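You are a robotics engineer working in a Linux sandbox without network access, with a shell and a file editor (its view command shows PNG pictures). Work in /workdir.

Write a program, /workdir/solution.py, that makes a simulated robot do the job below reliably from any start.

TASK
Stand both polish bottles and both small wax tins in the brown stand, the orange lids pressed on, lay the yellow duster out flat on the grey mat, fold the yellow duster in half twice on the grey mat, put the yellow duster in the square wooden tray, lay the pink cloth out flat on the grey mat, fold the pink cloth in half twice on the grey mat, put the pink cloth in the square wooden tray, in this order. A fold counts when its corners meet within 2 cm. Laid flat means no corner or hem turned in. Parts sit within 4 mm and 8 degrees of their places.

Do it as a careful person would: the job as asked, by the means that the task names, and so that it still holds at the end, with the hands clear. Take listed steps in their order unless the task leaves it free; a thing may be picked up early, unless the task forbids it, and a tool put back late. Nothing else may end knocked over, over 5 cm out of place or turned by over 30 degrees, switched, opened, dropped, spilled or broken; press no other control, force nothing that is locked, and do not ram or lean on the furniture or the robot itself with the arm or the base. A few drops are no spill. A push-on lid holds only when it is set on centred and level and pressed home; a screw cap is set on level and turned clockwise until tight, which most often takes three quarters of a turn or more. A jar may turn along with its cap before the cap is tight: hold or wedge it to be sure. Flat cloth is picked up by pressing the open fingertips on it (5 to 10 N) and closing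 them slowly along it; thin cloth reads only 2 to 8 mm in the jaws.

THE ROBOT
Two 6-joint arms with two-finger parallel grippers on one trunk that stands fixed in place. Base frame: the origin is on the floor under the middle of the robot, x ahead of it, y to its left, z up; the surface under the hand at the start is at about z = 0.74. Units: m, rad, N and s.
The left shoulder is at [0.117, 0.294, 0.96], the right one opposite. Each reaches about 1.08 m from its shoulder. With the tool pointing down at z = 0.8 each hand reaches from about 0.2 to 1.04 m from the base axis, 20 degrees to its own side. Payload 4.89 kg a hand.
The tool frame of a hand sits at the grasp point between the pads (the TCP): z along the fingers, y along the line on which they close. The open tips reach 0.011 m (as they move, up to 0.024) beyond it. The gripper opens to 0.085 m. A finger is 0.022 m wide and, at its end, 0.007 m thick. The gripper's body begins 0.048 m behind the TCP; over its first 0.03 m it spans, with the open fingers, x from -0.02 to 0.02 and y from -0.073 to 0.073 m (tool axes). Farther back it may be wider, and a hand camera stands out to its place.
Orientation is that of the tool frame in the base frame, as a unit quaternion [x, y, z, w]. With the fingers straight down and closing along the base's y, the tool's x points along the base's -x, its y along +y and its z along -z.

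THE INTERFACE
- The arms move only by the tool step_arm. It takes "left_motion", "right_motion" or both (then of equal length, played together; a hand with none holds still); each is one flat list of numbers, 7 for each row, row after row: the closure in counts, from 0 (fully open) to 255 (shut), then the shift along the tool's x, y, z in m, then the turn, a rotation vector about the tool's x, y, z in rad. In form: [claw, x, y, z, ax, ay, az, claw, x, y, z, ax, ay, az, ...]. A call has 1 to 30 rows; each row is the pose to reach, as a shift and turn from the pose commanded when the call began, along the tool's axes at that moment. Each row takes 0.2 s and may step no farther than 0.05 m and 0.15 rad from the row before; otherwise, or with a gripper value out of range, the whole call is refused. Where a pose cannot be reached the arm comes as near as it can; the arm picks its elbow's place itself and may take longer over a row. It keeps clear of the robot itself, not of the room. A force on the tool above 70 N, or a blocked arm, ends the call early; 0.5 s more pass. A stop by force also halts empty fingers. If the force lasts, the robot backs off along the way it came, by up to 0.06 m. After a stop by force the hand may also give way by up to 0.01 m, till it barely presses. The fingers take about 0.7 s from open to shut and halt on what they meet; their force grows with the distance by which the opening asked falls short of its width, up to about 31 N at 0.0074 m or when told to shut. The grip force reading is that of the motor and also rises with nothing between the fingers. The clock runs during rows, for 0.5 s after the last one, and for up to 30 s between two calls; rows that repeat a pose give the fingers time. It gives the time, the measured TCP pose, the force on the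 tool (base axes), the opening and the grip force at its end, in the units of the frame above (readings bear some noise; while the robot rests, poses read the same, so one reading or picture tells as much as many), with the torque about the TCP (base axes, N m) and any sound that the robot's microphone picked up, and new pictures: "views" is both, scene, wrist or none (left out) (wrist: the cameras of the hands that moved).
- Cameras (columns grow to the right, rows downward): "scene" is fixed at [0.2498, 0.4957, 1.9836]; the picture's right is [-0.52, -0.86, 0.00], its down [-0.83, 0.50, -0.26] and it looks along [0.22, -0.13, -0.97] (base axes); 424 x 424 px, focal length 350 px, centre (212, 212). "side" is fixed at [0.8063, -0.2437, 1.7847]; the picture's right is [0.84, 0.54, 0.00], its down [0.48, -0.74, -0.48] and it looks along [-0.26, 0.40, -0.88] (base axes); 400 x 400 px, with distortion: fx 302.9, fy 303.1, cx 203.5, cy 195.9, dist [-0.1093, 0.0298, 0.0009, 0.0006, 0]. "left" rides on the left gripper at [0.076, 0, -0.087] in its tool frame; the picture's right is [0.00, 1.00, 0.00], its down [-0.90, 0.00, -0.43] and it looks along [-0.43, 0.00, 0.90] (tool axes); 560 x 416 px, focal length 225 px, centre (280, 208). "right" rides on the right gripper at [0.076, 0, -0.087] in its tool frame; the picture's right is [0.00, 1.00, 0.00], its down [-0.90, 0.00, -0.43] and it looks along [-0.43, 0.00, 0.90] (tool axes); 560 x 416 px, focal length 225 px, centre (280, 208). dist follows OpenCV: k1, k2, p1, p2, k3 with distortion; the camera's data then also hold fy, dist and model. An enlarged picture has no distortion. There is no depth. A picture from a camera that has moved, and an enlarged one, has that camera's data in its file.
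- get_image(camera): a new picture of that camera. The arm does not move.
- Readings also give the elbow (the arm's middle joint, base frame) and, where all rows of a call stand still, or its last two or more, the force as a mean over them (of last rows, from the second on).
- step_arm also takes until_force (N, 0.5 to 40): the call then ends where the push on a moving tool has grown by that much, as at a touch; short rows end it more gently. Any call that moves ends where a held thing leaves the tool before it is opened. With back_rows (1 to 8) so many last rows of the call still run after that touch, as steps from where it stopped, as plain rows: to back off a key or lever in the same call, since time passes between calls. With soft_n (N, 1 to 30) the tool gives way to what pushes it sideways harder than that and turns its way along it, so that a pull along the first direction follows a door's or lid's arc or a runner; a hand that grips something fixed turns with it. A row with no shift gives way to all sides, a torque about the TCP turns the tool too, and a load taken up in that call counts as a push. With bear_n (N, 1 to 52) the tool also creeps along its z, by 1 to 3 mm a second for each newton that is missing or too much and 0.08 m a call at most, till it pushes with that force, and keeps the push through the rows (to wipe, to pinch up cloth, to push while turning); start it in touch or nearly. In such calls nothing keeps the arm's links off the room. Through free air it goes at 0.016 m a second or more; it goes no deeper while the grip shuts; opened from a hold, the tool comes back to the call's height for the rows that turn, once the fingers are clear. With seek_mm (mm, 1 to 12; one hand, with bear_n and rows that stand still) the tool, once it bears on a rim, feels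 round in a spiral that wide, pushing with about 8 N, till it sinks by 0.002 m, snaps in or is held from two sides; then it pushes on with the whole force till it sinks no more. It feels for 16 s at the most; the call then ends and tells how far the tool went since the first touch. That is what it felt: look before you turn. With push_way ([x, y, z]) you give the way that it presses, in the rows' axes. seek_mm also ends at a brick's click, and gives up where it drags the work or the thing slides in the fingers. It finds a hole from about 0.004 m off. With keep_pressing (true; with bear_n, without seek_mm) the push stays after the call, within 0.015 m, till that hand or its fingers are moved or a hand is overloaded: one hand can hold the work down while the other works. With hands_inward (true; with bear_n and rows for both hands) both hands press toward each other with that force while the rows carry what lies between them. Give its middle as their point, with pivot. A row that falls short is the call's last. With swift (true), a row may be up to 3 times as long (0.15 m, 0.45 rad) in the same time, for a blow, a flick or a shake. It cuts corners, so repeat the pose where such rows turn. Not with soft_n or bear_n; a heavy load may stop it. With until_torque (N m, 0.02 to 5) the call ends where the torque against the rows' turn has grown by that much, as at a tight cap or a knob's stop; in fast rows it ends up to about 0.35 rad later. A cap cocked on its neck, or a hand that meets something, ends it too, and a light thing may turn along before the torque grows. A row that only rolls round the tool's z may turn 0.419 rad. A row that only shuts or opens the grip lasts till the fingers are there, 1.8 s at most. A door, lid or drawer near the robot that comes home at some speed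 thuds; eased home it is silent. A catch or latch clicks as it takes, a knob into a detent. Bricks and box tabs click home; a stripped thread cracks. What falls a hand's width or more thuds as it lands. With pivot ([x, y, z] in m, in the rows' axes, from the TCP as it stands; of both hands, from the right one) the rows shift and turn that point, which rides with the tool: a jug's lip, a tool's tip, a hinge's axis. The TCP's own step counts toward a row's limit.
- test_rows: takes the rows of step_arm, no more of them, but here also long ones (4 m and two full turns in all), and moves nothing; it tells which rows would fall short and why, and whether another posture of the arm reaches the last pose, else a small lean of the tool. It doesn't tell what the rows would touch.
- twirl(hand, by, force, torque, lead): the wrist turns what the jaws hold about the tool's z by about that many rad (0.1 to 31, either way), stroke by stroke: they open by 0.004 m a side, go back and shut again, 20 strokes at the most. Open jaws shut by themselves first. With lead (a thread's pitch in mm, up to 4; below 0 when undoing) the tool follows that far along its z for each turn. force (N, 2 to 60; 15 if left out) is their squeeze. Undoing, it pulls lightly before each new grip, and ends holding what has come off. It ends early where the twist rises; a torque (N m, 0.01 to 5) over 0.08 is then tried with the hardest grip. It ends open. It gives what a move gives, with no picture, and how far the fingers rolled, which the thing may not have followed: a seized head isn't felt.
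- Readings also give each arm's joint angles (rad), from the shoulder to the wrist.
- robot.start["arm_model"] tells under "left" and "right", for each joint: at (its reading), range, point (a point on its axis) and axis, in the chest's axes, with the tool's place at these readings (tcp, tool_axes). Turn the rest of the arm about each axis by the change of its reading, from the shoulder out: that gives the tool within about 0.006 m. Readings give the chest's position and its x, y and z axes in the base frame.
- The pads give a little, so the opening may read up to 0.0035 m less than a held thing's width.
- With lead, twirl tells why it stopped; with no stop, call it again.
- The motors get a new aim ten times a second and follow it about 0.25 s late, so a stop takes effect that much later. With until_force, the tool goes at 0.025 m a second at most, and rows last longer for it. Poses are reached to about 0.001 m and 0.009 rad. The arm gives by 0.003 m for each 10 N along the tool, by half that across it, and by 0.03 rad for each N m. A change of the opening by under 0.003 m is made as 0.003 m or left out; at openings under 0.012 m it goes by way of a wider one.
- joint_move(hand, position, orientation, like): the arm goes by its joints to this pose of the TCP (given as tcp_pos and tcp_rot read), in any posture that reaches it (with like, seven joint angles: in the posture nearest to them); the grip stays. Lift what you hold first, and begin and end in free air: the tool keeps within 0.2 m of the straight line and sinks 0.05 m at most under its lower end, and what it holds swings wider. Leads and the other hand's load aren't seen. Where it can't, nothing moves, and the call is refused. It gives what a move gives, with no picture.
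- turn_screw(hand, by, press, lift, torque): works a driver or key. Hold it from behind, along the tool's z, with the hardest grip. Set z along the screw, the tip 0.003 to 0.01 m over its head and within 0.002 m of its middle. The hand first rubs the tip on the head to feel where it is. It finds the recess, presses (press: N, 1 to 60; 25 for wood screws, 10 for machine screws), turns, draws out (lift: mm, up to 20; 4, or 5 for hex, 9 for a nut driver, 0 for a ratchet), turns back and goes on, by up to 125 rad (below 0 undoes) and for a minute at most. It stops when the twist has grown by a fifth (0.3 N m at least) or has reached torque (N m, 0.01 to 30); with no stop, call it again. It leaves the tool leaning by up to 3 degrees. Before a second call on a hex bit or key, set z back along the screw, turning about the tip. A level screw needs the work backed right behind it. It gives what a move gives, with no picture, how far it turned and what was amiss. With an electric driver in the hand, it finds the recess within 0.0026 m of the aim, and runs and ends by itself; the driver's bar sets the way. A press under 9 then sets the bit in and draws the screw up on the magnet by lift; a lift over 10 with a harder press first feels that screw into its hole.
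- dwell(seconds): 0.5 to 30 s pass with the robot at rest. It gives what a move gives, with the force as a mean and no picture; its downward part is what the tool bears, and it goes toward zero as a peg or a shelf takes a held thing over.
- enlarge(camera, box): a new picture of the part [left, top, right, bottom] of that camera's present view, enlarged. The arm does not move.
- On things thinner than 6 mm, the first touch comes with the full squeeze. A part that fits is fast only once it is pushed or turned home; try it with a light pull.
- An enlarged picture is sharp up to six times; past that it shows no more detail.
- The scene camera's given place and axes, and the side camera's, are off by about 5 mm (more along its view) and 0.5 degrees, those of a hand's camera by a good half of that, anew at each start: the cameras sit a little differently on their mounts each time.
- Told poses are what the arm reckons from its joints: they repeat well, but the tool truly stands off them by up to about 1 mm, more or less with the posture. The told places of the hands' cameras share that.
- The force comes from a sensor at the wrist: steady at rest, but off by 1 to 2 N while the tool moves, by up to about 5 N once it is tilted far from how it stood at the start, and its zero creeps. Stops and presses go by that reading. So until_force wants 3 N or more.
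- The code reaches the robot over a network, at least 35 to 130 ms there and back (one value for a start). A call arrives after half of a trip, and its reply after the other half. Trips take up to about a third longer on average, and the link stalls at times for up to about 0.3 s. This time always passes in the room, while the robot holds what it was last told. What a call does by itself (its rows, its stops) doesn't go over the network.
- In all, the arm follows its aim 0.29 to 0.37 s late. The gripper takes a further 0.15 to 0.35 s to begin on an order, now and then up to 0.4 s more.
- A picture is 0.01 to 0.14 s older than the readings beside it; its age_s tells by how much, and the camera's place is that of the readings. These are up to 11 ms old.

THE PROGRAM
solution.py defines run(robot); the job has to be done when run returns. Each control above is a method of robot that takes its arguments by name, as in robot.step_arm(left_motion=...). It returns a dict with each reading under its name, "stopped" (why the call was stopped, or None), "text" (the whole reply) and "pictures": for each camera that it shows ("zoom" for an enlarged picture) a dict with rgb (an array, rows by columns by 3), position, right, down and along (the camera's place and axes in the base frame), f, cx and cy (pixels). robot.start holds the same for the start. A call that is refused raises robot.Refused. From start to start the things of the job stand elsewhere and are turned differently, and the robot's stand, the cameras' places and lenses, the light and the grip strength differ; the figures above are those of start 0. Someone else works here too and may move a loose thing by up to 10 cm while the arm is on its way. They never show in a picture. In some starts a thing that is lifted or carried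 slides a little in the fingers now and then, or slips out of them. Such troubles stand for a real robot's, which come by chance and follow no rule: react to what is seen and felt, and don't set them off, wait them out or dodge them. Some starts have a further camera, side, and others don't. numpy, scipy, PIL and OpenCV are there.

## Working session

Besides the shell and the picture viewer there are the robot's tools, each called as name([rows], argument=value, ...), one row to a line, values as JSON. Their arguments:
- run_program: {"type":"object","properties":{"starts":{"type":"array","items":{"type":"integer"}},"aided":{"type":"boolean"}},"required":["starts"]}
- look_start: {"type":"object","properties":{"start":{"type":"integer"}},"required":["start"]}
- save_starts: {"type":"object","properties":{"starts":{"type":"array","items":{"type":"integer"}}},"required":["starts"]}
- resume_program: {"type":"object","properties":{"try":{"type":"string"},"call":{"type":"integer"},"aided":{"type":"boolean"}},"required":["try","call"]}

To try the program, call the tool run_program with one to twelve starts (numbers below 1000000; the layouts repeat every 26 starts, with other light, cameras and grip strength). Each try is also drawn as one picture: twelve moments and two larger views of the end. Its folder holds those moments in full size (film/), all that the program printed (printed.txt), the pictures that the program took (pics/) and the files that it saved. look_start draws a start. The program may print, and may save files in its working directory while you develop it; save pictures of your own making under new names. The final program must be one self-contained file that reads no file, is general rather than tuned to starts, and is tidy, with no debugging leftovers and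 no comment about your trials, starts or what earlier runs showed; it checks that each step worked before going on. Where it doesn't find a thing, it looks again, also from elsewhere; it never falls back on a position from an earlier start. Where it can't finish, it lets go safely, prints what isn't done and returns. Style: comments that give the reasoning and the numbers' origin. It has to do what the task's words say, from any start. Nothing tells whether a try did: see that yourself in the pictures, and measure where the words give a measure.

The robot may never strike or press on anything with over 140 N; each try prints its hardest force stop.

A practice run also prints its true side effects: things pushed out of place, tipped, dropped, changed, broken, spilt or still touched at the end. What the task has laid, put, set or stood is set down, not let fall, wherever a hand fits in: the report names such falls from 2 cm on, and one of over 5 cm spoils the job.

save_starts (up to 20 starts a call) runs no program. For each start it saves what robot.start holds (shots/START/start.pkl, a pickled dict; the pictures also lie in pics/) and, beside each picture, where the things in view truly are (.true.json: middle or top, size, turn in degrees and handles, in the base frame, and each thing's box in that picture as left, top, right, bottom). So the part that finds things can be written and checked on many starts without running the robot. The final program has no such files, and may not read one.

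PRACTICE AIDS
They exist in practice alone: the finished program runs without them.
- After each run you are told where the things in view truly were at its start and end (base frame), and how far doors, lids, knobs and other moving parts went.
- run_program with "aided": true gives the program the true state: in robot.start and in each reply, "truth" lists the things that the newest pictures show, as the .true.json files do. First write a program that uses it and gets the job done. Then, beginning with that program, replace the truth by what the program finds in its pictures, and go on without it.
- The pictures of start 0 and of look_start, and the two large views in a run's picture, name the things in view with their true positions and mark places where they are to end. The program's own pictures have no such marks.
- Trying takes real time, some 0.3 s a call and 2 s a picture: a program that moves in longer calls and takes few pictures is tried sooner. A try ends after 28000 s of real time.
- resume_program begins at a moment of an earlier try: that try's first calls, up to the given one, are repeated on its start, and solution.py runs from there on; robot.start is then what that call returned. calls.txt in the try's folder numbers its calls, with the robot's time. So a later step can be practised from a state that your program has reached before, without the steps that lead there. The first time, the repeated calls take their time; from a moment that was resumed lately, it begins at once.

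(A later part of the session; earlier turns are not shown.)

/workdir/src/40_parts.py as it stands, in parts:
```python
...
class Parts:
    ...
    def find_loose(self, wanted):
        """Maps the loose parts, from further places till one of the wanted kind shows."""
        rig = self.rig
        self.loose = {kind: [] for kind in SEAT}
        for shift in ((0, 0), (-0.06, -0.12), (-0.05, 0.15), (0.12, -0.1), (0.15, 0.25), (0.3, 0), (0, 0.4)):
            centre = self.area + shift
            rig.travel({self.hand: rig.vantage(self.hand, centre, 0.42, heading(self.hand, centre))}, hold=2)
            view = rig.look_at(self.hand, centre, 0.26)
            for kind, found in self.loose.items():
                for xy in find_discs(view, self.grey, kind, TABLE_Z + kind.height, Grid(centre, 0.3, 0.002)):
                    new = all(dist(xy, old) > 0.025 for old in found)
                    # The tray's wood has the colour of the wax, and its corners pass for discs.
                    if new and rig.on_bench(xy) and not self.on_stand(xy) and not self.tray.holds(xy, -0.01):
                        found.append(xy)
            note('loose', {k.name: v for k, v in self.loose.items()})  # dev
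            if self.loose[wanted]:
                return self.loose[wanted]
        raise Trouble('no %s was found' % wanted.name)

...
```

```bash
cd /workdir; cat src/60_cloth.py
```

```text
# ---------------------------------------------------------------------------------------------
# The tray
# ---------------------------------------------------------------------------------------------
TRAY_HALF = np.array([0.125, 0.1225])
TRAY_FLOOR, TRAY_RIM = TABLE_Z + 0.007, TABLE_Z + 0.035


class Tray:
    def __init__(self, rig):
        self.rig = rig
        self.middle, self.along = rig.mat + [0.18, -0.4], None      # where to look first
        self.level = TRAY_FLOOR     # on which the next cloth comes to lie

    def find(self):
        rig = self.rig
        for shift in ((0, 0), (0, 0), (-0.12, 0), (0, 0.15), (0, 0), (0, 0)):
            centre = self.middle + shift
            rig.travel({LEFT: rig.park(LEFT), RIGHT: rig.vantage(RIGHT, centre, 0.42, heading(RIGHT, centre))}, JAW, hold=2)
            if self.seen_in(rig.look_at(RIGHT, centre, 0.24, TRAY_RIM), centre) and dist(self.middle, centre) < 0.05:
                return
        raise Trouble('the tray was not found')

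    def seen_in(self, view, near):
        """Takes the tray's place from its wooden rim in a view of the right hand, if it shows."""
        red, blue, _ = view.chroma(self.rig.grey[RIGHT])
        grid = Grid(near, 0.26, 0.002)
        found = find_box(grid, grid.draw(view, (red > 0.04) * (blue < -0.17) * view.free(), TRAY_RIM), TRAY_HALF, 0.007)
        if found:
            self.middle, self.along = found
            self.rig.keep_clear_of('tray', self.middle, self.along, TRAY_HALF, TRAY_RIM)
        return bool(found)

    def depth(self, points):
        """How far points lie within the tray's outer edge; below 0 outside it."""
        local = (np.asarray(points) - self.middle) @ np.array([self.along, across(self.along)]).T
        return (TRAY_HALF - np.abs(local)).min(axis=-1)

    @contextmanager
    def entered(self):
        """For moves that are laid out to pass over its rim."""
        self.rig.boxes.pop('tray')
        try:
            yield
        finally:
            self.rig.keep_clear_of('tray', self.middle, self.along, TRAY_HALF, TRAY_RIM)


# ---------------------------------------------------------------------------------------------
# One cloth, from its heap to the tray
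# ---------------------------------------------------------------------------------------------
HEAP, FLAT, STRIP, PACKET = range(4)
STAGES = ('not laid flat', 'not folded', 'folded only once', 'not in the tray')
INSET_GRIP = 0.014      # a finger is 22 mm wide, so this far from a corner it is wholly on the hem


def doubt(excess, scale):
    """1 while a measure keeps within its limit, falling off as it exceeds it."""
    return float(np.exp(-(max(excess, 0) / scale) ** 2))


def harm(curl):
    """What a curled corner does to a fold if it ends on top: from 15 mm on, enough to spoil it."""
    return (max(curl - 0.007, 0) / 0.007) ** 2


def cleanness(scan, grip):
    """How likely the inner finger is to meet a single layer there, and the outer one bare ground."""
    def spots(runs):
        return np.array([grip.xy + s * grip.inward + t * across(grip.inward) for s in runs for t in (-0.009, 0, 0.009)])

    inner, outer = spots(np.linspace(-0.004, 0.024, 7)), spots((-0.024, -0.018))
    on_cloth = scan.grid.read(scan.mask, inner)
    if on_cloth.mean() < 0.6:
        return 0.0
    low = doubt(np.percentile(scan.grid.read(scan.height, inner)[on_cloth], 85) - 0.006, 0.008)
    return (0.15 + 0.85 * low) * (1 - 0.7 * scan.grid.read(scan.mask, outer).mean())


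def rank_pairs(scan, hung_from):
    """Pairs of grips for two hands, as (worth, grip, grip, whether they span a whole hem).

    Hung from two neighbouring corners the cloth falls flat. Hung from any fair length of one
    hem it shows the opposite hem with both its corners. Two tips at random only spread it a little.
    A hem lies lower than a fold; also, folds run toward the place that the cloth last hung from.
    """
    count = len(scan.outline)
    tips = {corner.index: corner for corner in scan.corners}
    spots = sorted(set(tips) | {i for i in range(0, count, 5) if all(abs(wrap(i - k, count)) > 7 for k in tips)})

    def grip_at(index, sense):
        """For a hem that runs on from here along the outline (sense 1) or against it."""
        if index not in tips:
            return edge_grip(scan.outline[index], scan.inward[index])
        arm = tips[index].arms[sense < 0]
        return edge_grip(tips[index].xy + INSET_GRIP / np.tan(min(tips[index].angle, np.pi / 2) / 2) * arm, sense * across(arm))

    grips = {(i, sense): grip_at(i, sense) for i in spots for sense in (1, -1)}
    clean = {key: cleanness(scan, grip) for key, grip in grips.items()}
    pairs = []
    for a, b in itertools.permutations(spots, 2):
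        steps, span = (b - a) % count, dist(grips[a, 1].xy, grips[b, -1].xy)
        if not 0.09 < span < LONG or steps > count / 2:
            continue
        along = unit(scan.outline[b] - scan.outline[a])
        bow = (scan.stretch(a, steps) - scan.outline[a]) @ across(along)
        low = doubt(np.mean(scan.stretch(a, steps, scan.rim) > 0.0065) - 0.2, 0.3)
        ray = (scan.outline[a] + scan.outline[b]) / 2 - hung_from
        if np.linalg.norm(ray) > 0.15 and unit(ray) @ across(along) < -0.55:
            low = max(low, 0.6)
        # An outward bulge hides a corner; an inward one may be just a pleat in the hem.
        one_hem = low * doubt(-bow.min() - 0.012, 0.018) * doubt(bow.max() - 0.015, 0.03)
        merits = [tips[i].merit if i in tips else 0 for i in (a, b)]
        both = merits[0] * merits[1]
        between = any(c.merit > 0.4 and 0 < (c.index - a) % count < steps for c in scan.corners)
        whole = both * max(one_hem, 0.0 if between else 0.55)
        part = (1 - both) * max(one_hem, 0.25 * (a in tips and b in tips)) * (span + 0.1 * sum(merits))
        single = clean[a, 1] * clean[b, -1]
        pairs.append((whole * single ** 0.5 + part * single ** 0.2, grips[a, 1], grips[b, -1], whole > 0.3))
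    return pairs


class Cloth:
    def __init__(self, rig, hands, tray, fabric):
        self.rig, self.hands, self.tray, self.fabric = rig, hands, tray, fabric
        self.place = rig.mat + [-0.03, 0.42]    # where to look first: the bench left of the mat
        # Places for the flat, the halved and the quartered cloth that both arms reach with ease.
        self.site = self.near((0.55, 0), LONG / 2 + 0.04)
        self.strip_site = self.near((0.62, 0), (0.17, 0.11))
        self.packet_site = self.near((0.58, 0), 0.11)
        self.hung_from = self.place
        self.hangs_by_one = 0       # in a row
        self.missed = []            # grips that have failed on the cloth as it lies now
        self.dragged, self.ironed = [], []      # the flaws treated since it was last laid down
        self.repairs, self.slid = 0, False      # since then
        self.hangs_in_vain = 0      # of a cloth that lay open already
        # Directions from the folded cloth's middle, which turn along with it.
        self.open_sides = []        # for each fold, to the free hems
        self.curls = []             # to the corners of the strip's upper layer, with their curl
        self.shifts, self.misfits = 0, []       # since the last fold; the misfit before each drag
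        self.refolds = 0
        self.stage = HEAP
        self.count = 0; V['name'] = fabric.name; self.truth = None  # dev

    def run(self, deadline):
        """Each round looks at the cloth and takes it a stage on, or back to the start if it lies badly."""
        self.locate()
        setbacks = 0    # in a row
        while time.time() < deadline and setbacks < 20:
            try:
                if self.advance(self.scan()):
                    return
                setbacks = 0
            except Trouble as trouble:
                note('TROUBLE', trouble)  # dev
                setbacks += 1
                if setbacks % 5 == 0:
                    self.stage = HEAP
                self.hands.let_go(self.site)
        raise Trouble('the %s is %s' % (self.fabric.name, STAGES[self.stage]))

    def advance(self, scan):
        """Takes the step that the cloth's state calls for. True once it lies folded in the tray."""
        V['peek'] = self.stage > FLAT  # dev
        if self.tray.depth(scan.outline).max() > 0:
            if self.is_stowed(scan):
                return True
            self.take_out(scan)
        elif self.stage >= STRIP and self.is_packet(scan):
            self.stage = PACKET
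            self.finish(scan)
        elif self.stage in (FLAT, STRIP) and self.is_strip(scan):
            self.stage = STRIP
            self.fold_again(scan)
        elif self.is_flat(scan):
            self.fold_once(scan)
        elif self.open_sides and scan.area < 0.6 * SHORT * LONG:
            self.unfold(scan)
        else:
            self.stage = HEAP
            self.flatten(scan)
        return False

    def near(self, wish, margin):
        """The place, that far inside the mat, which is nearest to the one wished for."""
        return np.clip(wish, self.rig.mat - MAT_HALF + margin, self.rig.mat + MAT_HALF - margin)

    # ----- seeing

    def locate(self):
        """Finds the cloth in a wide view, trying further places if it is not where it was left."""
        rig = self.rig
        bench = Grid(rig.mat + BENCH.mean(axis=0), (BENCH[1] - BENCH[0]) / 2 + [0.05, 0], 0.004)
        for centre in (self.place, rig.mat, rig.mat + [-0.1, 0.35], rig.mat + [0.1, 0.3], rig.mat + [0, -0.35]):
            hand = self.watcher(centre)
            rig.travel({hand: rig.vantage(hand, centre, 0.55, heading(hand, centre))}, JAW, hold=1)
            view = rig.look(hand)
            colour = bench.draw(view, self.fabric.colour(*view.chroma(rig.grey[hand])) * view.free(), MAT_Z + 0.01)
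            if (colour > 0.5).sum() * bench.cell ** 2 > 0.006:      # a tight heap covers twice that
                self.place = bench.points()[largest_patch(colour > 0.5)[0]].mean(axis=0)
                return
        raise Trouble('the %s was not found' % self.fabric.name)

    def watcher(self, xy):
        """The hand that looks at this place; the other one is sent out of the way."""
        hand, other = HANDS if xy[1] > self.rig.mat[1] - MAT_HALF[1] else HANDS[::-1]
        if dist(self.rig.pose(other)[:3], self.rig.park(other)[:3]) > 0.01:
            self.rig.travel({other: self.rig.park(other)}, JAW)
        return hand

    def frame(self, hand):
        """The middle and half the size of a box round the cloth, from where the hand stands."""
        view, grid = self.rig.look(hand), Grid(self.place, 0.36, 0.003)
        colour = grid.draw(view, self.fabric.colour(*view.chroma(self.rig.grey[hand])) * view.free(), MAT_Z + 0.005)
        outline = grid.xy(largest_patch((colour > 0.5) & self.rig.on_bench(grid.points(), 0.05))[1])
        return (outline.max(axis=0) + outline.min(axis=0)) / 2, np.ptp(outline, axis=0) / 2 + 0.025

    def views(self, hand):
        """Four views, a quarter of their height apart, give the heights to about a millimetre."""
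        rig, views, half = self.rig, [], None
        for _ in range(3):
            rig.travel({hand: rig.vantage(hand, self.place, 0.5, 0.0, (0, min(0, rig.corner[1] - 0.3 - self.place[1]) - 0.07))}, JAW, hold=2)
            centre, half = self.frame(hand)
            moved, self.place = dist(centre, self.place), centre
            if moved < 0.07:
                break
        height = np.clip(3.3 * half.max(), 0.36, 0.5)
        aside = min(0, rig.corner[1] - 0.3 - self.place[1])     # room for the arm by the wall
        farthest = rig.vantage(hand, self.place, height, 0.0, (0.12 * height, aside))
        for k, step in enumerate(0.14 * height * np.array([(-0.85, -1), (-1.85, 0), (-0.85, 1), (0, 0)])):
            goal = within_reach(hand, shifted(farthest, step))
            if rig.clearance({hand: goal}) > 0.005:
                if k or dist(goal[:3], rig.pose(hand)[:3]) > 0.03:
                    rig.travel({hand: goal}, JAW, hold=2)
                views.append(rig.look_at(hand, self.place, half + 0.01))
        if len(views) < 2:
            raise Trouble('no two views are to be had')
        return views, half

    def scan(self):
        for _ in range(3):
            with suppress(Trouble):
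                hand = self.watcher(self.place)
                views, half = self.views(hand)
                floor = TRAY_FLOOR if self.tray.depth(self.place) > 0 else MAT_Z
                scan = Scan(views, self.rig.grey[hand], self.fabric, self.place, half + 0.025, floor)
                # Cut off by the frame, it has been moved between the views.
                if np.all(np.abs(scan.outline - self.place) < half - 0.004) and scan.area > 0.006:
                    self.place = scan.middle
                    self.record(scan, hand)  # dev
                    return scan
                note('  badscan', half, np.abs(scan.outline - self.place).max(axis=0), scan.area)  # dev
            self.locate()
        raise Trouble('the %s could not be made out' % self.fabric.name)

    def record(self, scan, hand):  # dev
        rig = self.rig  # dev
        self.truth = t = next((t for t in rig.truth or [] if t['name'] == self.fabric.name), None)  # dev
        self.count += 1; V['tag'] = '%s%02d' % (self.fabric.name[0], self.count)  # dev
        pickle.dump(dict(views=[v.picture for v in scan.views], mount=rig.mount[hand], grey=rig.grey[hand], centre=scan.grid.origin + np.array(scan.grid.size) / 2000, half=np.array(scan.grid.size) / 2000, truth=t, name=self.fabric.name, mat=rig.mat, hung=self.hung_from, stage=self.stage, open_sides=self.open_sides, open_side=(self.open_sides or [None])[-1], floor=TRAY_FLOOR if self.tray.depth(self.place) > 0 else MAT_Z), open('scan_%s%02d.pkl' % (self.fabric.name[0], self.count), 'wb'))  # dev
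        self.errors = None  # dev
        if t:  # dev
            c = np.array(t['own_corners']); d = np.linalg.norm(c[:, None] - c, axis=2)  # dev
            self.errors = (min(max(d[0, 1], d[2, 3]), max(d[1, 2], d[0, 3])), d.max())  # dev
        note('scan', self.fabric.name[0], self.count, rig.state['time'], round(time.time() - _T0), 'area %.4f' % scan.area, t and 'open %.2f e1 %.0f e2 %.0f' % (t['lies_open'], self.errors[0] * 1000, self.errors[1] * 1000), [round(c.merit, 2) for c in scan.corners], t and t['own_corners'])  # dev
        self.show(scan)  # dev

    def show(self, scan, plan=None):  # dev
        cv2.imwrite('scan_%s%02d.png' % (self.fabric.name[0], self.count), scan.picture(self.truth, [(g.xy, g.inward * max(g.gap, 0.01) / 2) for g in (plan.grips.values() if plan else ())]))  # dev

    # ----- spreading

    def line(self, curve, pull, middle):
        """Where to let the cloth hang so that the middle of the hands' way comes near that place. All
        of it stays over the mat, so a cloth that slips out falls neither off the bench nor on the stand."""
        low, high = curve[:, 0].min(), curve[:, 0].max()
        slack = np.maximum(MAT_HALF - [0.05, 0.04] - (high - low) / 2 * np.abs(pull), 0)
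< truncated lines 279-462 >
... = getattr(self, 'marks', []) + list(plan.grips.values())  # dev
                self.hands.iron(plan)
                done.append(flaw)
        self.show(sheet.scan, Plan(dict(enumerate(getattr(self, 'marks', []))), 0, 0, 0, 0)); self.marks = []  # dev
        self.ironed += done
        return bool(done)

    def bring_near(self, scan):
        """Slides the cloth to the site, well on the mat and within reach of both hands."""
        note('NUDGE', (self.site - scan.middle).round(3))  # dev
        if dist(scan.middle, self.site) < 0.015 or not self.slide(scan, self.site - scan.middle):
            self.spread(scan)

    # ----- folding

    def is_strip(self, scan):
        """Halved, the cloth is 157 mm wide at both ends; an offset of its layers adds half of itself."""
        free = scan.side(self.open_sides[0])
        return (0.45 < scan.area / (SHORT * LONG) < 0.56 and scan.hems[free].length > 0.275
                and all(0.149 < scan.breadth(free, end) < 0.165 for end in scan.hems[free].ends)
                and all(dist(scan.tips[k].xy, scan.hems[k].ends[0]) < 0.017 for k in (free, free - 3)))

    def is_packet(self, scan):
        return len(self.open_sides) == 2 and 0.21 < scan.area / (SHORT * LONG) < 0.3

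    def misfit(self, scan):
        """An estimate of how far apart the four corners of the quartered cloth lie.

        Only the outermost one can be seen. But cloth that one layer lacks at the open corner shows
        in another, which makes the whole larger than 157 by 147 mm, or in a bulge. The weights are
        a fit to measured corners.
        """
        first, second = (scan.side(side) for side in self.open_sides)
        k = first if (first - second) % 4 == 1 else second
        corner = scan.hems[k].ends[0]
        sizes = np.array([scan.breadth(first, corner), scan.breadth(second, corner)])
        level = np.median(scan.height[scan.mask])
        signs = [*(sizes - [0.157, 0.147]), *([0.153, 0.144] - sizes), scan.tips[k].short - 0.002,
                 scan.peak(corner, 0.04) - level - 0.002, scan.peak(scan.middle, 0.2) - level - 0.004]
        note('  misfit', (np.array(signs) * 1000).round(1).tolist(), round(11.5 + 1000 * np.maximum(signs, 0) @ [0.6, 0.8, 1.2, 1.2, 0.4, 0.2, 0.8], 1))  # dev
        return 0.0115 + np.maximum(signs, 0) @ [0.6, 0.8, 1.2, 1.2, 0.4, 0.2, 0.8]

    def tolerance(self):
        """The estimate is good to some 5 mm. It is trusted further the more often it has said no."""
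        return 0.018 + 0.001 * self.refolds

    def is_stowed(self, scan):
        return (self.stage == PACKET and self.is_packet(scan) and self.tray.depth(scan.outline).min() > 0.002
                and self.misfit(scan) < self.tolerance() + 0.004)

    def halving(self, grips, length, wish, handicap):
        """The best way to hang the cloth by pleats on its middle line, so that its halves of this
        length hang level, and to lay it down on the mat, if possible at the place wished for.

        Bent from hanging to lying, each layer would gain 6 mm on the one below. Fingers that point
        backward bend it the other way first, which makes up for that, but takes much room.
        """
        width, curve = dist(*(grip.xy for grip in grips)), lay_curve(length, 0.1)

        def options(tip):
            for pull in way(np.array([2, 3, 4, 6]) * np.pi / 4).T:
                margin = (LONG / 4 + 0.015) * np.abs(pull) + (width / 2 + 0.035) * np.abs(across(pull))
                sites = {tuple(self.near(wish + shift, margin)) for shift in itertools.product((-0.1, -0.05, 0, 0.05), (0, 0.08))}
                for site, order in itertools.product(sorted(sites), (grips, grips[::-1])):
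                    line = self.line(curve, pull, site + (length / 2 - 0.13) * pull)
                    for more, plan in self.hands.hangs(dict(zip(HANDS, order)), curve, width, line, pull, tip):
                        plan.tip = tip  # dev
                        yield more + 3 * dist(site, wish) + handicap(plan), plan

        return next(filter(None, (self.hands.easiest(options(tip)) for tip in (1.1, 0.85, 0.6, 0.0))), None)

    def fold_once(self, scan):
        """Both hands pinch up the middles of the long hems, which leaves the wider strip. It is best
        laid down sideways, since the second fold needs it lying lengthwise.

        The half that leads comes to lie below. Of the other one, the far corner will end on top.
        """
        k = int(scan.hems[1].length + scan.hems[3].length > scan.hems[0].length + scan.hems[2].length)
        grips = [Grip(hem.at(hem.length / 2) + INSET_GRIP * hem.inward, hem.along, 0.046, pleat=PLEAT) for hem in scan.hems[k::2]]
        curls = [(tip.xy - scan.middle, tip.curl) for tip in scan.tips]

        def handicap(plan):
            upper = sorted((turned(side, plan.turn)[0], harm(curl)) for side, curl in curls if not plan.leads(side))
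            harms = [value for _, value in upper]
            return 2 * min(harms) + (min(harms[-1] - min(harms), 1) if abs(plan.pull[0]) < 0.1 else 1.5)

        plan = self.on_mat(scan.outline, 0.004) and self.halving(grips, LONG / 2 - 0.018, self.strip_site, handicap)
        if not plan or (dist(scan.middle, self.site) > 0.06 and max(np.hypot(*q[4:]) for q in plan.starts.values()) > 0.3):
            return self.bring_near(scan)
        self.stage, self.open_sides = FLAT, []
        self.curls = [(side, curl) for side, curl in curls if not plan.leads(side)]
        note('FOLD1', 'tip', plan.tip, 'curls', [round(c * 1000) for _, c in curls], 'upper', [round(c * 1000) for _, c in self.curls], plan.pull.round(2), round(plan.turn, 2), [q[4:].round(2) for q in plan.starts.values()])  # dev
        self.hang(scan, plan)

    def fold_again(self, scan):
        """The same across the strip, with the hands abreast: only so is there room for them 10 cm apart.

        A pleat of two layers that is crushed squeezes the inner one out by 2 to 3 cm. So this one is
        gathered in two strokes, till its crown stands above the pads, which are 38 mm long.
        """
        free = scan.side(self.open_sides[0])
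        grips = [Grip(hem.at(hem.length / 2) + inset * hem.inward, hem.along, 0.08, least=FOUR_LAYERS, hump=0.05)
                 for hem, inset in ((scan.hems[free], 0.02), (scan.hems[free - 2], 0.028))]
        length = (scan.hems[free].length - grips[0].gap - grips[0].hump) / 2
        least = min(harm(curl) for _, curl in self.curls)

        def plan_at(site, turn):
            """The fold as it would be with the strip put there, and its curl's harm beyond the least."""
            def on_top(plan):
                return min((plan.leads(turned(side, turn)), harm(curl)) for side, curl in self.curls)[1] - least

            moved = [replace(grip, xy=site + turned(grip.xy - scan.middle, turn), inward=turned(grip.inward, turn)) for grip in grips]
            plan = self.halving(moved, length, self.packet_site, lambda plan: 2 * on_top(plan))
            return plan, on_top(plan) if plan else np.inf

        plan, excess = plan_at(scan.middle, 0.0)
        if excess > 0.5 and (self.shifts < 2 or not plan):
            lengthwise = wrap(np.pi / 2 - bearing(scan.hems[free].inward), np.pi)
            turns = sorted((lengthwise, lengthwise - np.pi * np.sign(lengthwise)), key=lambda turn: 0.15 * abs(turn) + max(
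                (turned(side, turn)[0], harm(curl)) for side, curl in self.curls)[1])
            sites = [self.near(self.strip_site + step, (0.16, 0.09)) for step in ((0, -0.02), (-0.04, -0.02), (0.04, -0.02), (0, 0.05))]
            for turn, site in itertools.product(turns, sites[self.shifts % 4:] + sites[:self.shifts % 4]):
                if plan_at(site, turn)[1] < excess - 0.3 and self.place_anew(scan, site, turn):
                    return
        if not plan:
            raise Trouble('no second fold is within reach')
        note('FOLD2', 'tip', plan.tip, 'excess', round(excess, 1), plan.pull.round(2), round(plan.turn, 2), [q[4:].round(2) for q in plan.starts.values()])  # dev
        self.hang(scan, plan)
        self.place += grips[0].hump * plan.pull

    def place_anew(self, scan, goal, turn):
        """Turns and slides the folded cloth under two fingertips; its layers cling and go as one.
        False if that is out of reach."""
        plan = self.hands.easiest(option for k in range(8) for option in self.hands.slides(
            Grip(scan.middle, way(k * np.pi / 8), 0.07, 5), goal - scan.middle, turn))
        if plan:
            note('SHIFT', list(plan.starts), (goal - scan.middle).round(3), round(turn, 2))  # dev
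            self.show(scan, plan)  # dev
            self.shifts += 1
            self.hands.drag(plan)
            self.place = goal
            self.turn_marks(turn)
        return bool(plan)

    # ----- putting it away

    def finish(self, scan):
        """Draws the quartered cloth by its second fold to the mat's edge before the tray, which
        pulls its layers taut. If its corners meet then, it is drawn on over the rim: hung up and
        laid down again, its layers would shift."""
        misfit = self.misfit(scan)
        good = bool(self.misfits) and misfit < self.tolerance() and self.on_mat(scan.outline, -0.01)
        hopeful = not self.misfits or (len(self.misfits) < 3 and misfit < self.misfits[-1] - 0.002)
        if len(self.missed) > 2 or self.shifts > 6 or not (good or hopeful):
            return self.unfold(scan)
        tray = self.tray
        tray.find()
        ridge = scan.hems[scan.side(-self.open_sides[1])]
        pull = max(way(bearing(tray.along) + np.arange(4) * np.pi / 2).T, key=lambda axis: -axis[1])
        # At the end of the arms' reach the cloth keeps to the tray's near side.
        stretch = min(dist(SHOULDER[hand][:2], tray.middle - 0.2 * pull) for hand in HANDS) - 0.9
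        lane = tray.middle - np.clip(stretch, 0, 0.018) * across(pull)
        start = self.near(tray.middle - 0.27 * pull - np.clip(stretch, 0, 0.04) * across(pull), 0.095)
        turn = wrap(bearing(pull) - bearing(-ridge.inward))
        ahead, aside = turned(start - scan.middle, -bearing(pull))
        if good and abs(turn) < 0.15 and abs(ahead) < 0.05 and abs(aside) < 0.02:
            note('STOW')  # dev
            self.stow(scan, ridge, lane, pull, turn)
        elif not good and abs(turn) < 0.25 and 0.06 < ahead < 0.25 and abs(aside) < 0.3 * ahead:
            note('ALIGN')  # dev
            # The fingers hold the cloth 47 mm ahead of its middle.
            self.trail(scan, ridge, [(start + (0.047 - run) * pull, MAT_Z + z) for run, z in (
                (0.7 * ahead, 0.04), (0.03, 0.04), (0, RELEASE_Z))], pull, turn)
            self.misfits.append(misfit)
            self.place = start
        elif not any(self.place_anew(scan, start - (0 if good else run) * pull, turn) for run in (0.11, 0.08)):
            raise Trouble('the folded %s is out of reach' % self.fabric.name)

    def stow(self, scan, ridge, lane, pull, turn):
        """The fingertips pass 17 mm over the rim. The first cloth is drawn on till the open fingers
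        are 8 mm short of the far wall. The second is laid down as soon as it is in, so that it is
        not dragged over the first."""
        high, low = TRAY_RIM + 0.017, self.tray.level + RELEASE_Z
        if self.tray.level == TRAY_FLOOR:
            curve = [(-0.14, high), (0, high), (0.05, high - 0.005), (0.078, low)]
        else:
            curve = [(-0.14, high), (-0.09, high + 0.005), (-0.03, high + 0.03), (0.005, high + 0.025), (0.035, low)]
        with self.tray.entered():
            self.trail(scan, ridge, [(lane + run * pull, z) for run, z in curve], pull, turn)
        self.place = self.hung_from = self.tray.middle

    def trail(self, scan, ridge, points, pull, turn):
        """Draws the cloth by its second fold through the points. Pinched 26 mm deep, the fold stands up in
        the jaws with all four layers: 8 mm less catches the outer layer alone, 8 mm more bunches them."""
        grip = edge_grip(ridge.at(ridge.length / 2), ridge.inward, 0.026 + 0.003 * len(self.missed), tilt=-0.08, least=FOUR_LAYERS)

        def options():
            for hand in HANDS:
                for start in self.hands.pinch_poses(hand, grip):
                    path = [pose(xy, z, start[3] + turn) for xy, z in points]
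                    yield 0, Plan({hand: grip}, {hand: start}, {hand: path[:-1]}, {hand: path[-1:]}, pull, turn)

        plan = self.hands.easiest(options())
        if not plan:
            raise Trouble('the way to the tray is out of reach')
        self.pinch(scan, plan)
        self.turn_marks(turn)
        self.hands.go(plan.up, 0.012)
        self.hands.go(plan.down, 0.005, until_force=6)
        self.hands.release(plan)

    # ----- starting over

    def unfold(self, scan):
        """Takes a strip by both corners of its upper layer, and anything else by one of them."""
        self.refolds += self.stage == PACKET
        self.stage = HEAP
        free = scan.hems[scan.side(self.open_sides[0])]
        note('UNFOLD', round(free.length, 3))  # dev
        grips = [self.adapted(edge_grip(free.at(run), free.inward, BLADE + 0.005), True) for run in (0.02, free.length - 0.02)]
        plan = free.length > 0.25 and len(self.missed) < 4 and self.hands.easiest(
            (handicap + 1.5 * plan.leads(free.inward), plan)
            for handicap, plan in self.hangs_by_two(grips, LONG - BLADE, dist(grips[0].xy, grips[1].xy)))
        if plan:
            return self.hang(scan, plan)
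        corner = scan.outline[np.argmax(scan.outline @ (sum(self.open_sides) + 0.1 * self.hands.chance.normal(size=2)))]
        self.spread_by_one(scan, self.top_grips(corner + 0.04 * unit(scan.middle - corner), scan.middle) + self.single_grips(scan))

    def top_grips(self, spot, middle):
        """Light pinches from above, for the uppermost layer alone; firmer after each miss."""
        return [Grip(spot, turned(unit(middle - spot), angle), 0.048, min(4 + len(self.missed), 9),
                     most=FOUR_LAYERS if len(self.missed) < 2 else JAW) for angle in np.array([0, 1, -1, 2]) * np.pi / 4]

    def take_out(self, scan):
        """Brings the cloth back from the tray or its rim, by a pinch that keeps 45 mm off the rim."""
        self.refolds += self.stage == PACKET
        self.stage = HEAP
        note('TAKEOUT')  # dev
        self.tray.find()
        inside = cv2.erode(scan.mask.astype(np.uint8), np.ones((25, 25), np.uint8)) > 0
        spots = scan.grid.points()[inside if inside.any() else scan.mask]
        aim = scan.middle + 0.05 * sum(self.open_sides) + 0.008 * self.hands.chance.normal(size=2)
        spot = spots[np.argmin(np.linalg.norm(spots - aim, axis=1) + 20 * np.maximum(0.045 - np.abs(self.tray.depth(spots) - 0.004), 0))]
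        with self.tray.entered():
            self.spread_by_one(scan, self.top_grips(spot, scan.middle))
```

```bash
cd /workdir; sed -i 's/not self.tray.holds(xy, -0.01)/self.tray.depth(xy) < -0.01/' src/40_parts.py; sed -n 272,470p src/60_cloth.py
```

```text
    # ----- spreading

    def line(self, curve, pull, middle):
        """Where to let the cloth hang so that the middle of the hands' way comes near that place. All
        of it stays over the mat, so a cloth that slips out falls neither off the bench nor on the stand."""
        low, high = curve[:, 0].min(), curve[:, 0].max()
        slack = np.maximum(MAT_HALF - [0.05, 0.04] - (high - low) / 2 * np.abs(pull), 0)
        return np.clip(middle, self.rig.mat - slack, self.rig.mat + slack) - (high + low) / 2 * pull

    def pinch(self, scan, plan):
        self.show(scan, plan)  # dev
        try:
            self.hands.pinch(plan)
        except Trouble:
            self.missed += [grip.xy for hand, grip in plan.grips.items()
                            if self.rig.opening[hand] > 0 or not grip.holds(self.rig.gap(hand))]
            raise
        self.missed = []

    def hang(self, scan, plan):
        self.pinch(scan, plan)
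        self.dragged, self.ironed, self.repairs, self.slid, self.shifts, self.misfits = [], [], 0, False, 0, []
        self.turn_marks(plan.turn)
        self.hands.go(plan.up, 0.035)
        if len(plan.grips) == 2 and plan.widening() > 0.01:
            self.hands.stretch(plan)
        self.hands.go({hand: path[:3] for hand, path in plan.down.items()}, 0.015 if plan.fold else 0.03)
        self.hands.go({hand: path[3:] for hand, path in plan.down.items()}, 0.03)
        self.hands.release(plan)
        self.hung_from = np.mean([path[-1][:2] for path in plan.down.values()], axis=0)
        hung = np.mean([path[0][2] for path in plan.down.values()]) - MAT_Z - 0.025
        self.place = self.hung_from - (hung / 2 - 0.015) * plan.pull
        self.open_sides = [*self.open_sides, -plan.pull] if plan.fold else []

    def turn_marks(self, angle):
        self.open_sides = [turned(side, angle) for side in self.open_sides]
        self.curls = [(turned(side, angle), curl) for side, curl in self.curls]

    def misses(self, grip):
        return sum(dist(grip.xy, xy) < 0.027 for xy in self.missed)

    def fresh(self, grip):
        """A factor against grips that have just failed, with some chance in it."""
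        return 0.4 ** self.misses(grip) * np.exp(0.1 * self.hands.chance.normal())

    def adapted(self, grip, doubled=False):
        """An edge grip misses where a lower layer sticks out, so the next try goes deeper. Of a
        cloth that lies doubled it must take one layer alone, unless that keeps failing."""
        return replace(grip, xy=grip.xy + 0.011 * (self.misses(grip) % 3) * grip.inward,
                       most=FOUR_LAYERS if doubled and len(self.missed) < 4 else JAW)

    def hangs_by_two(self, grips, length, width):
        """The longer the drag, the surer is the lowest hem to unroll."""
        for order, k, drag in itertools.product((grips, grips[::-1]), range(4), (0.10, 0.05)):
            pull, curve = way(k * np.pi / 2), lay_curve(length, drag)
            line = self.line(curve, pull, self.site - (drag + BLADE) / 2 * pull)
            for handicap, plan in self.hands.hangs(dict(zip(HANDS, order)), curve, width, line, pull):
                yield handicap + 8 * (0.10 - drag), plan

    def spread(self, scan):
        """Hangs the cloth from the most promising pair of places, or else from one, and lays it down."""
        on_mat = np.all(np.abs(scan.middle - self.rig.mat) < MAT_HALF)
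        pairs = [(worth * self.fresh(a) * self.fresh(b), a, b, whole)
                 for worth, a, b, whole in (rank_pairs(scan, self.hung_from) if on_mat else ())]
        tried = []
        for worth, a, b, whole in sorted(pairs, key=lambda pair: -pair[0]):
            if worth < 0.11 / (1 + self.hangs_by_one) or len(tried) > 7:
                break
            if any(dist(a.xy, c.xy) + dist(b.xy, d.xy) < 0.03 for c, d in tried):
                continue
            tried.append((a, b))
            span = dist(a.xy, b.xy)
            taut = whole and span > SHORT - 2 * INSET_GRIP - 0.012
            width = span if taut else min(span + (0.2 if whole else 0.08), LONG - 2 * INSET_GRIP)
            # Laid down with its other face up, the cloth has the held hem turned over. That is
            # worth it only now and then, to bring a stubborn fold from below to the top.
            lead = (a.inward + b.inward) * (1 if self.hangs_in_vain % 3 == 2 else -1)
            grips = [self.adapted(grip, whole and scan.area < 0.56 * SHORT * LONG) for grip in (a, b)]
            plan = self.hands.easiest(
                (handicap + 1.5 * (not plan.leads(lead)), plan)
                for handicap, plan in self.hangs_by_two(grips, LONG - BLADE if whole else 0.33, width))
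            if plan:
                note('PAIR', round(worth, 2), whole, round(span, 2), plan.pull.round(), 'flip' if plan.leads(a.inward + b.inward) else 'plain', round(dist(plan.down[LEFT][0][:2], plan.down[LEFT][-1][:2]), 2))  # dev
                self.hang(scan, plan)
                self.hangs_by_one = 0
                return
        if tried and dist(scan.middle, self.site) > 0.05 and not self.slid:
            self.slid = True
            note('NUDGE', (self.site - scan.middle).round(3))  # dev
            if self.slide(scan, self.site - scan.middle):
                return
        self.spread_by_one(scan, self.single_grips(scan))

    def single_grips(self, scan):
        """Tips of the outline, best first: hung from a corner the cloth shows the opposite one.
        The tip farthest from where it last hung is a corner. Pinches from above come last."""
        options = []
        for corner in scan.corners:
            grip = edge_grip(corner.xy, unit(corner.arms[0] + corner.arms[1]), BLADE + 0.006)
            far = dist(corner.xy, self.hung_from)
            options.append(((0.2 + corner.merit) * (0.3 + cleanness(scan, grip)) * (0.1 + far) ** 2 * self.fresh(grip), self.adapted(grip)))
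        tips = [grip for _, grip in sorted(options, key=lambda option: -option[0])]
        spot = scan.middle + 0.012 * self.hands.chance.normal(size=2)
        if tips and len(self.missed) < 2:
            spot = tips[0].xy + 0.03 * unit(scan.middle - tips[0].xy)
        from_above = [Grip(spot, way(k * np.pi / 4), 0.05, 9) for k in range(4)]
        # A tight heap only slides away from a finger at its edge.
        tight = scan.area < 0.25 * SHORT * LONG
        return from_above + tips if (len(self.missed) % 3 < 2) == tight else tips + from_above

    def spread_by_one(self, scan, grips):
        """One hand draws the cloth across the mat, best from right to left: that leaves its lowest
        corner lying bare where both hands can reach it."""
        curve = lay_curve(0.39, 0.03)
        for grip in grips:
            plan = self.hands.easiest(
                (handicap + 0.4 * (pull[1] < 0) + 1.5 * plan.leads(grip.inward) * (grip.gap < 0.05), plan)
                for hand in HANDS for pull in (way(np.pi / 2), way(-np.pi / 2))
                for handicap, plan in self.hands.hangs({hand: grip}, curve, 0, self.line(curve, pull, self.site - 0.03 * pull), pull))
            if plan:
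                note('ONE', list(plan.starts), plan.pull.round(), grip.gap, round(plan.turn, 1), plan.leads(grip.inward))  # dev
                self.hang(scan, plan)
                self.hangs_by_one += 1
                return
        raise Trouble('no grip on the %s is within reach' % self.fabric.name)

    # ----- making it quite flat

    def on_mat(self, points, margin=0.0):
        return bool(np.all(np.abs(points - self.rig.mat) < MAT_HALF - margin))

    def is_flat(self, scan):
        return scan.area > 0.95 * SHORT * LONG and not Sheet(scan).flaws(self.ironed)

    def flatten(self, scan):
        """A crease outlasts hanging, so a cloth that is open but for its rim is mended where it lies.
        From above, a part turned under looks much like one turned over: each gets both cures."""
        sheet = Sheet(scan)
        if all(flaw.among(self.ironed) for flaw in sheet.flaws(self.ironed)):
            sheet = Sheet(scan, self.ironed)
        flaws = sheet.flaws(self.ironed)
        note('  flaws', round(sheet.beyond, 3), [(round(f.depth, 3), round(np.degrees(bearing(-f.inward)))) for f in flaws])  # dev
        if scan.area > 0.76 * SHORT * LONG and sheet.beyond < 0.015 and flaws and flaws[0].depth < 0.085:
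            self.repairs += 1
            if self.repairs < 8 and (self.draw_out(scan, flaws) or self.iron(sheet, flaws)):
                return
            self.hangs_in_vain += 1
        self.spread(scan)

    def slide(self, scan, shift):
        """Slides the cloth by shift, with the fingers just behind its leading edge. False if out of reach."""
        ahead = (scan.outline - scan.middle) @ unit(shift)
        off_line = np.abs((scan.outline - scan.middle) @ across(unit(shift)))
        spot = scan.middle + (ahead[off_line < 0.02].max() - 0.05) * unit(shift)
        plan = self.hands.easiest(option for k in range(4)
                                  for option in self.hands.slides(Grip(spot, way(k * np.pi / 4), 0.03, 4), shift))
        if plan:
            self.show(scan, plan)  # dev
            self.hands.drag(plan)
            self.place, self.hung_from = self.place + shift, self.hung_from + shift
        return bool(plan)

    def draw_out(self, scan, flaws):
        """Slides the cloth away from its flaws: what is turned under stays behind and unrolls,
        at half the pace of the cloth."""
        open_flaws = [flaw for flaw in flaws if not flaw.among(self.dragged)]
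        best = (0.008, None)
        for angle, run in itertools.product(np.arange(16) * np.pi / 8, (0.05, 0.07, 0.09, 0.12)):
            shift = run * way(angle)
            gain = sum(np.clip(shift @ flaw.inward / 2 - 0.008, 0, flaw.depth + 0.008) * (way(angle) @ flaw.inward)
                       for flaw in open_flaws)
            gain -= 0.3 * sum(np.clip(-shift @ flaw.inward / 2, 0, flaw.depth) for flaw in flaws)
            gain -= 0.04 * dist(scan.middle + shift, self.site) + 0.006 * (not self.on_mat(scan.outline + shift, 0.005))
            if gain > best[0] and self.on_mat(scan.outline[(scan.inward @ shift) < -0.3 * run] + shift, -0.012):
                best = (gain, shift)
        if best[1] is None:
            return False
        note('DRAG', best[1].round(3), round(best[0], 3))  # dev
        self.dragged += [flaw for flaw in open_flaws if best[1] @ flaw.inward > 0.03]
        return self.slide(scan, best[1])

    def iron(self, sheet, flaws):
        """Lays back each flap from above; the pinning finger comes down 24 mm inside its free edge."""
        done = []
        for flaw in [flaw for flaw in flaws if not flaw.among(self.ironed)][:5]:
            pin, gap = flaw.depth + np.clip(flaw.depth, 0.018, 0.04) + 0.024, 0.013
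            grip = Grip(sheet.clip(flaw.xy + (pin - gap / 2) * flaw.inward, 0.016), flaw.inward, gap, 5, tilt=0.08)
            plan = self.hands.easiest(self.hands.slides(grip, -(min(pin, JAW - 0.002) - gap) / 2 * flaw.inward))
            if plan:
                note('IRON', round(flaw.depth, 3), round(np.degrees(bearing(-flaw.inward))), list(plan.starts))  # dev
                self.marks = getattr(self, 'marks', []) + list(plan.grips.values())  # dev
                self.hands.iron(plan)
                done.append(flaw)
        self.show(sheet.scan, Plan(dict(enumerate(getattr(self, 'marks', []))), 0, 0, 0, 0)); self.marks = []  # dev
        self.ironed += done
        return bool(done)

    def bring_near(self, scan):
        """Slides the cloth to the site, well on the mat and within reach of both hands."""
```

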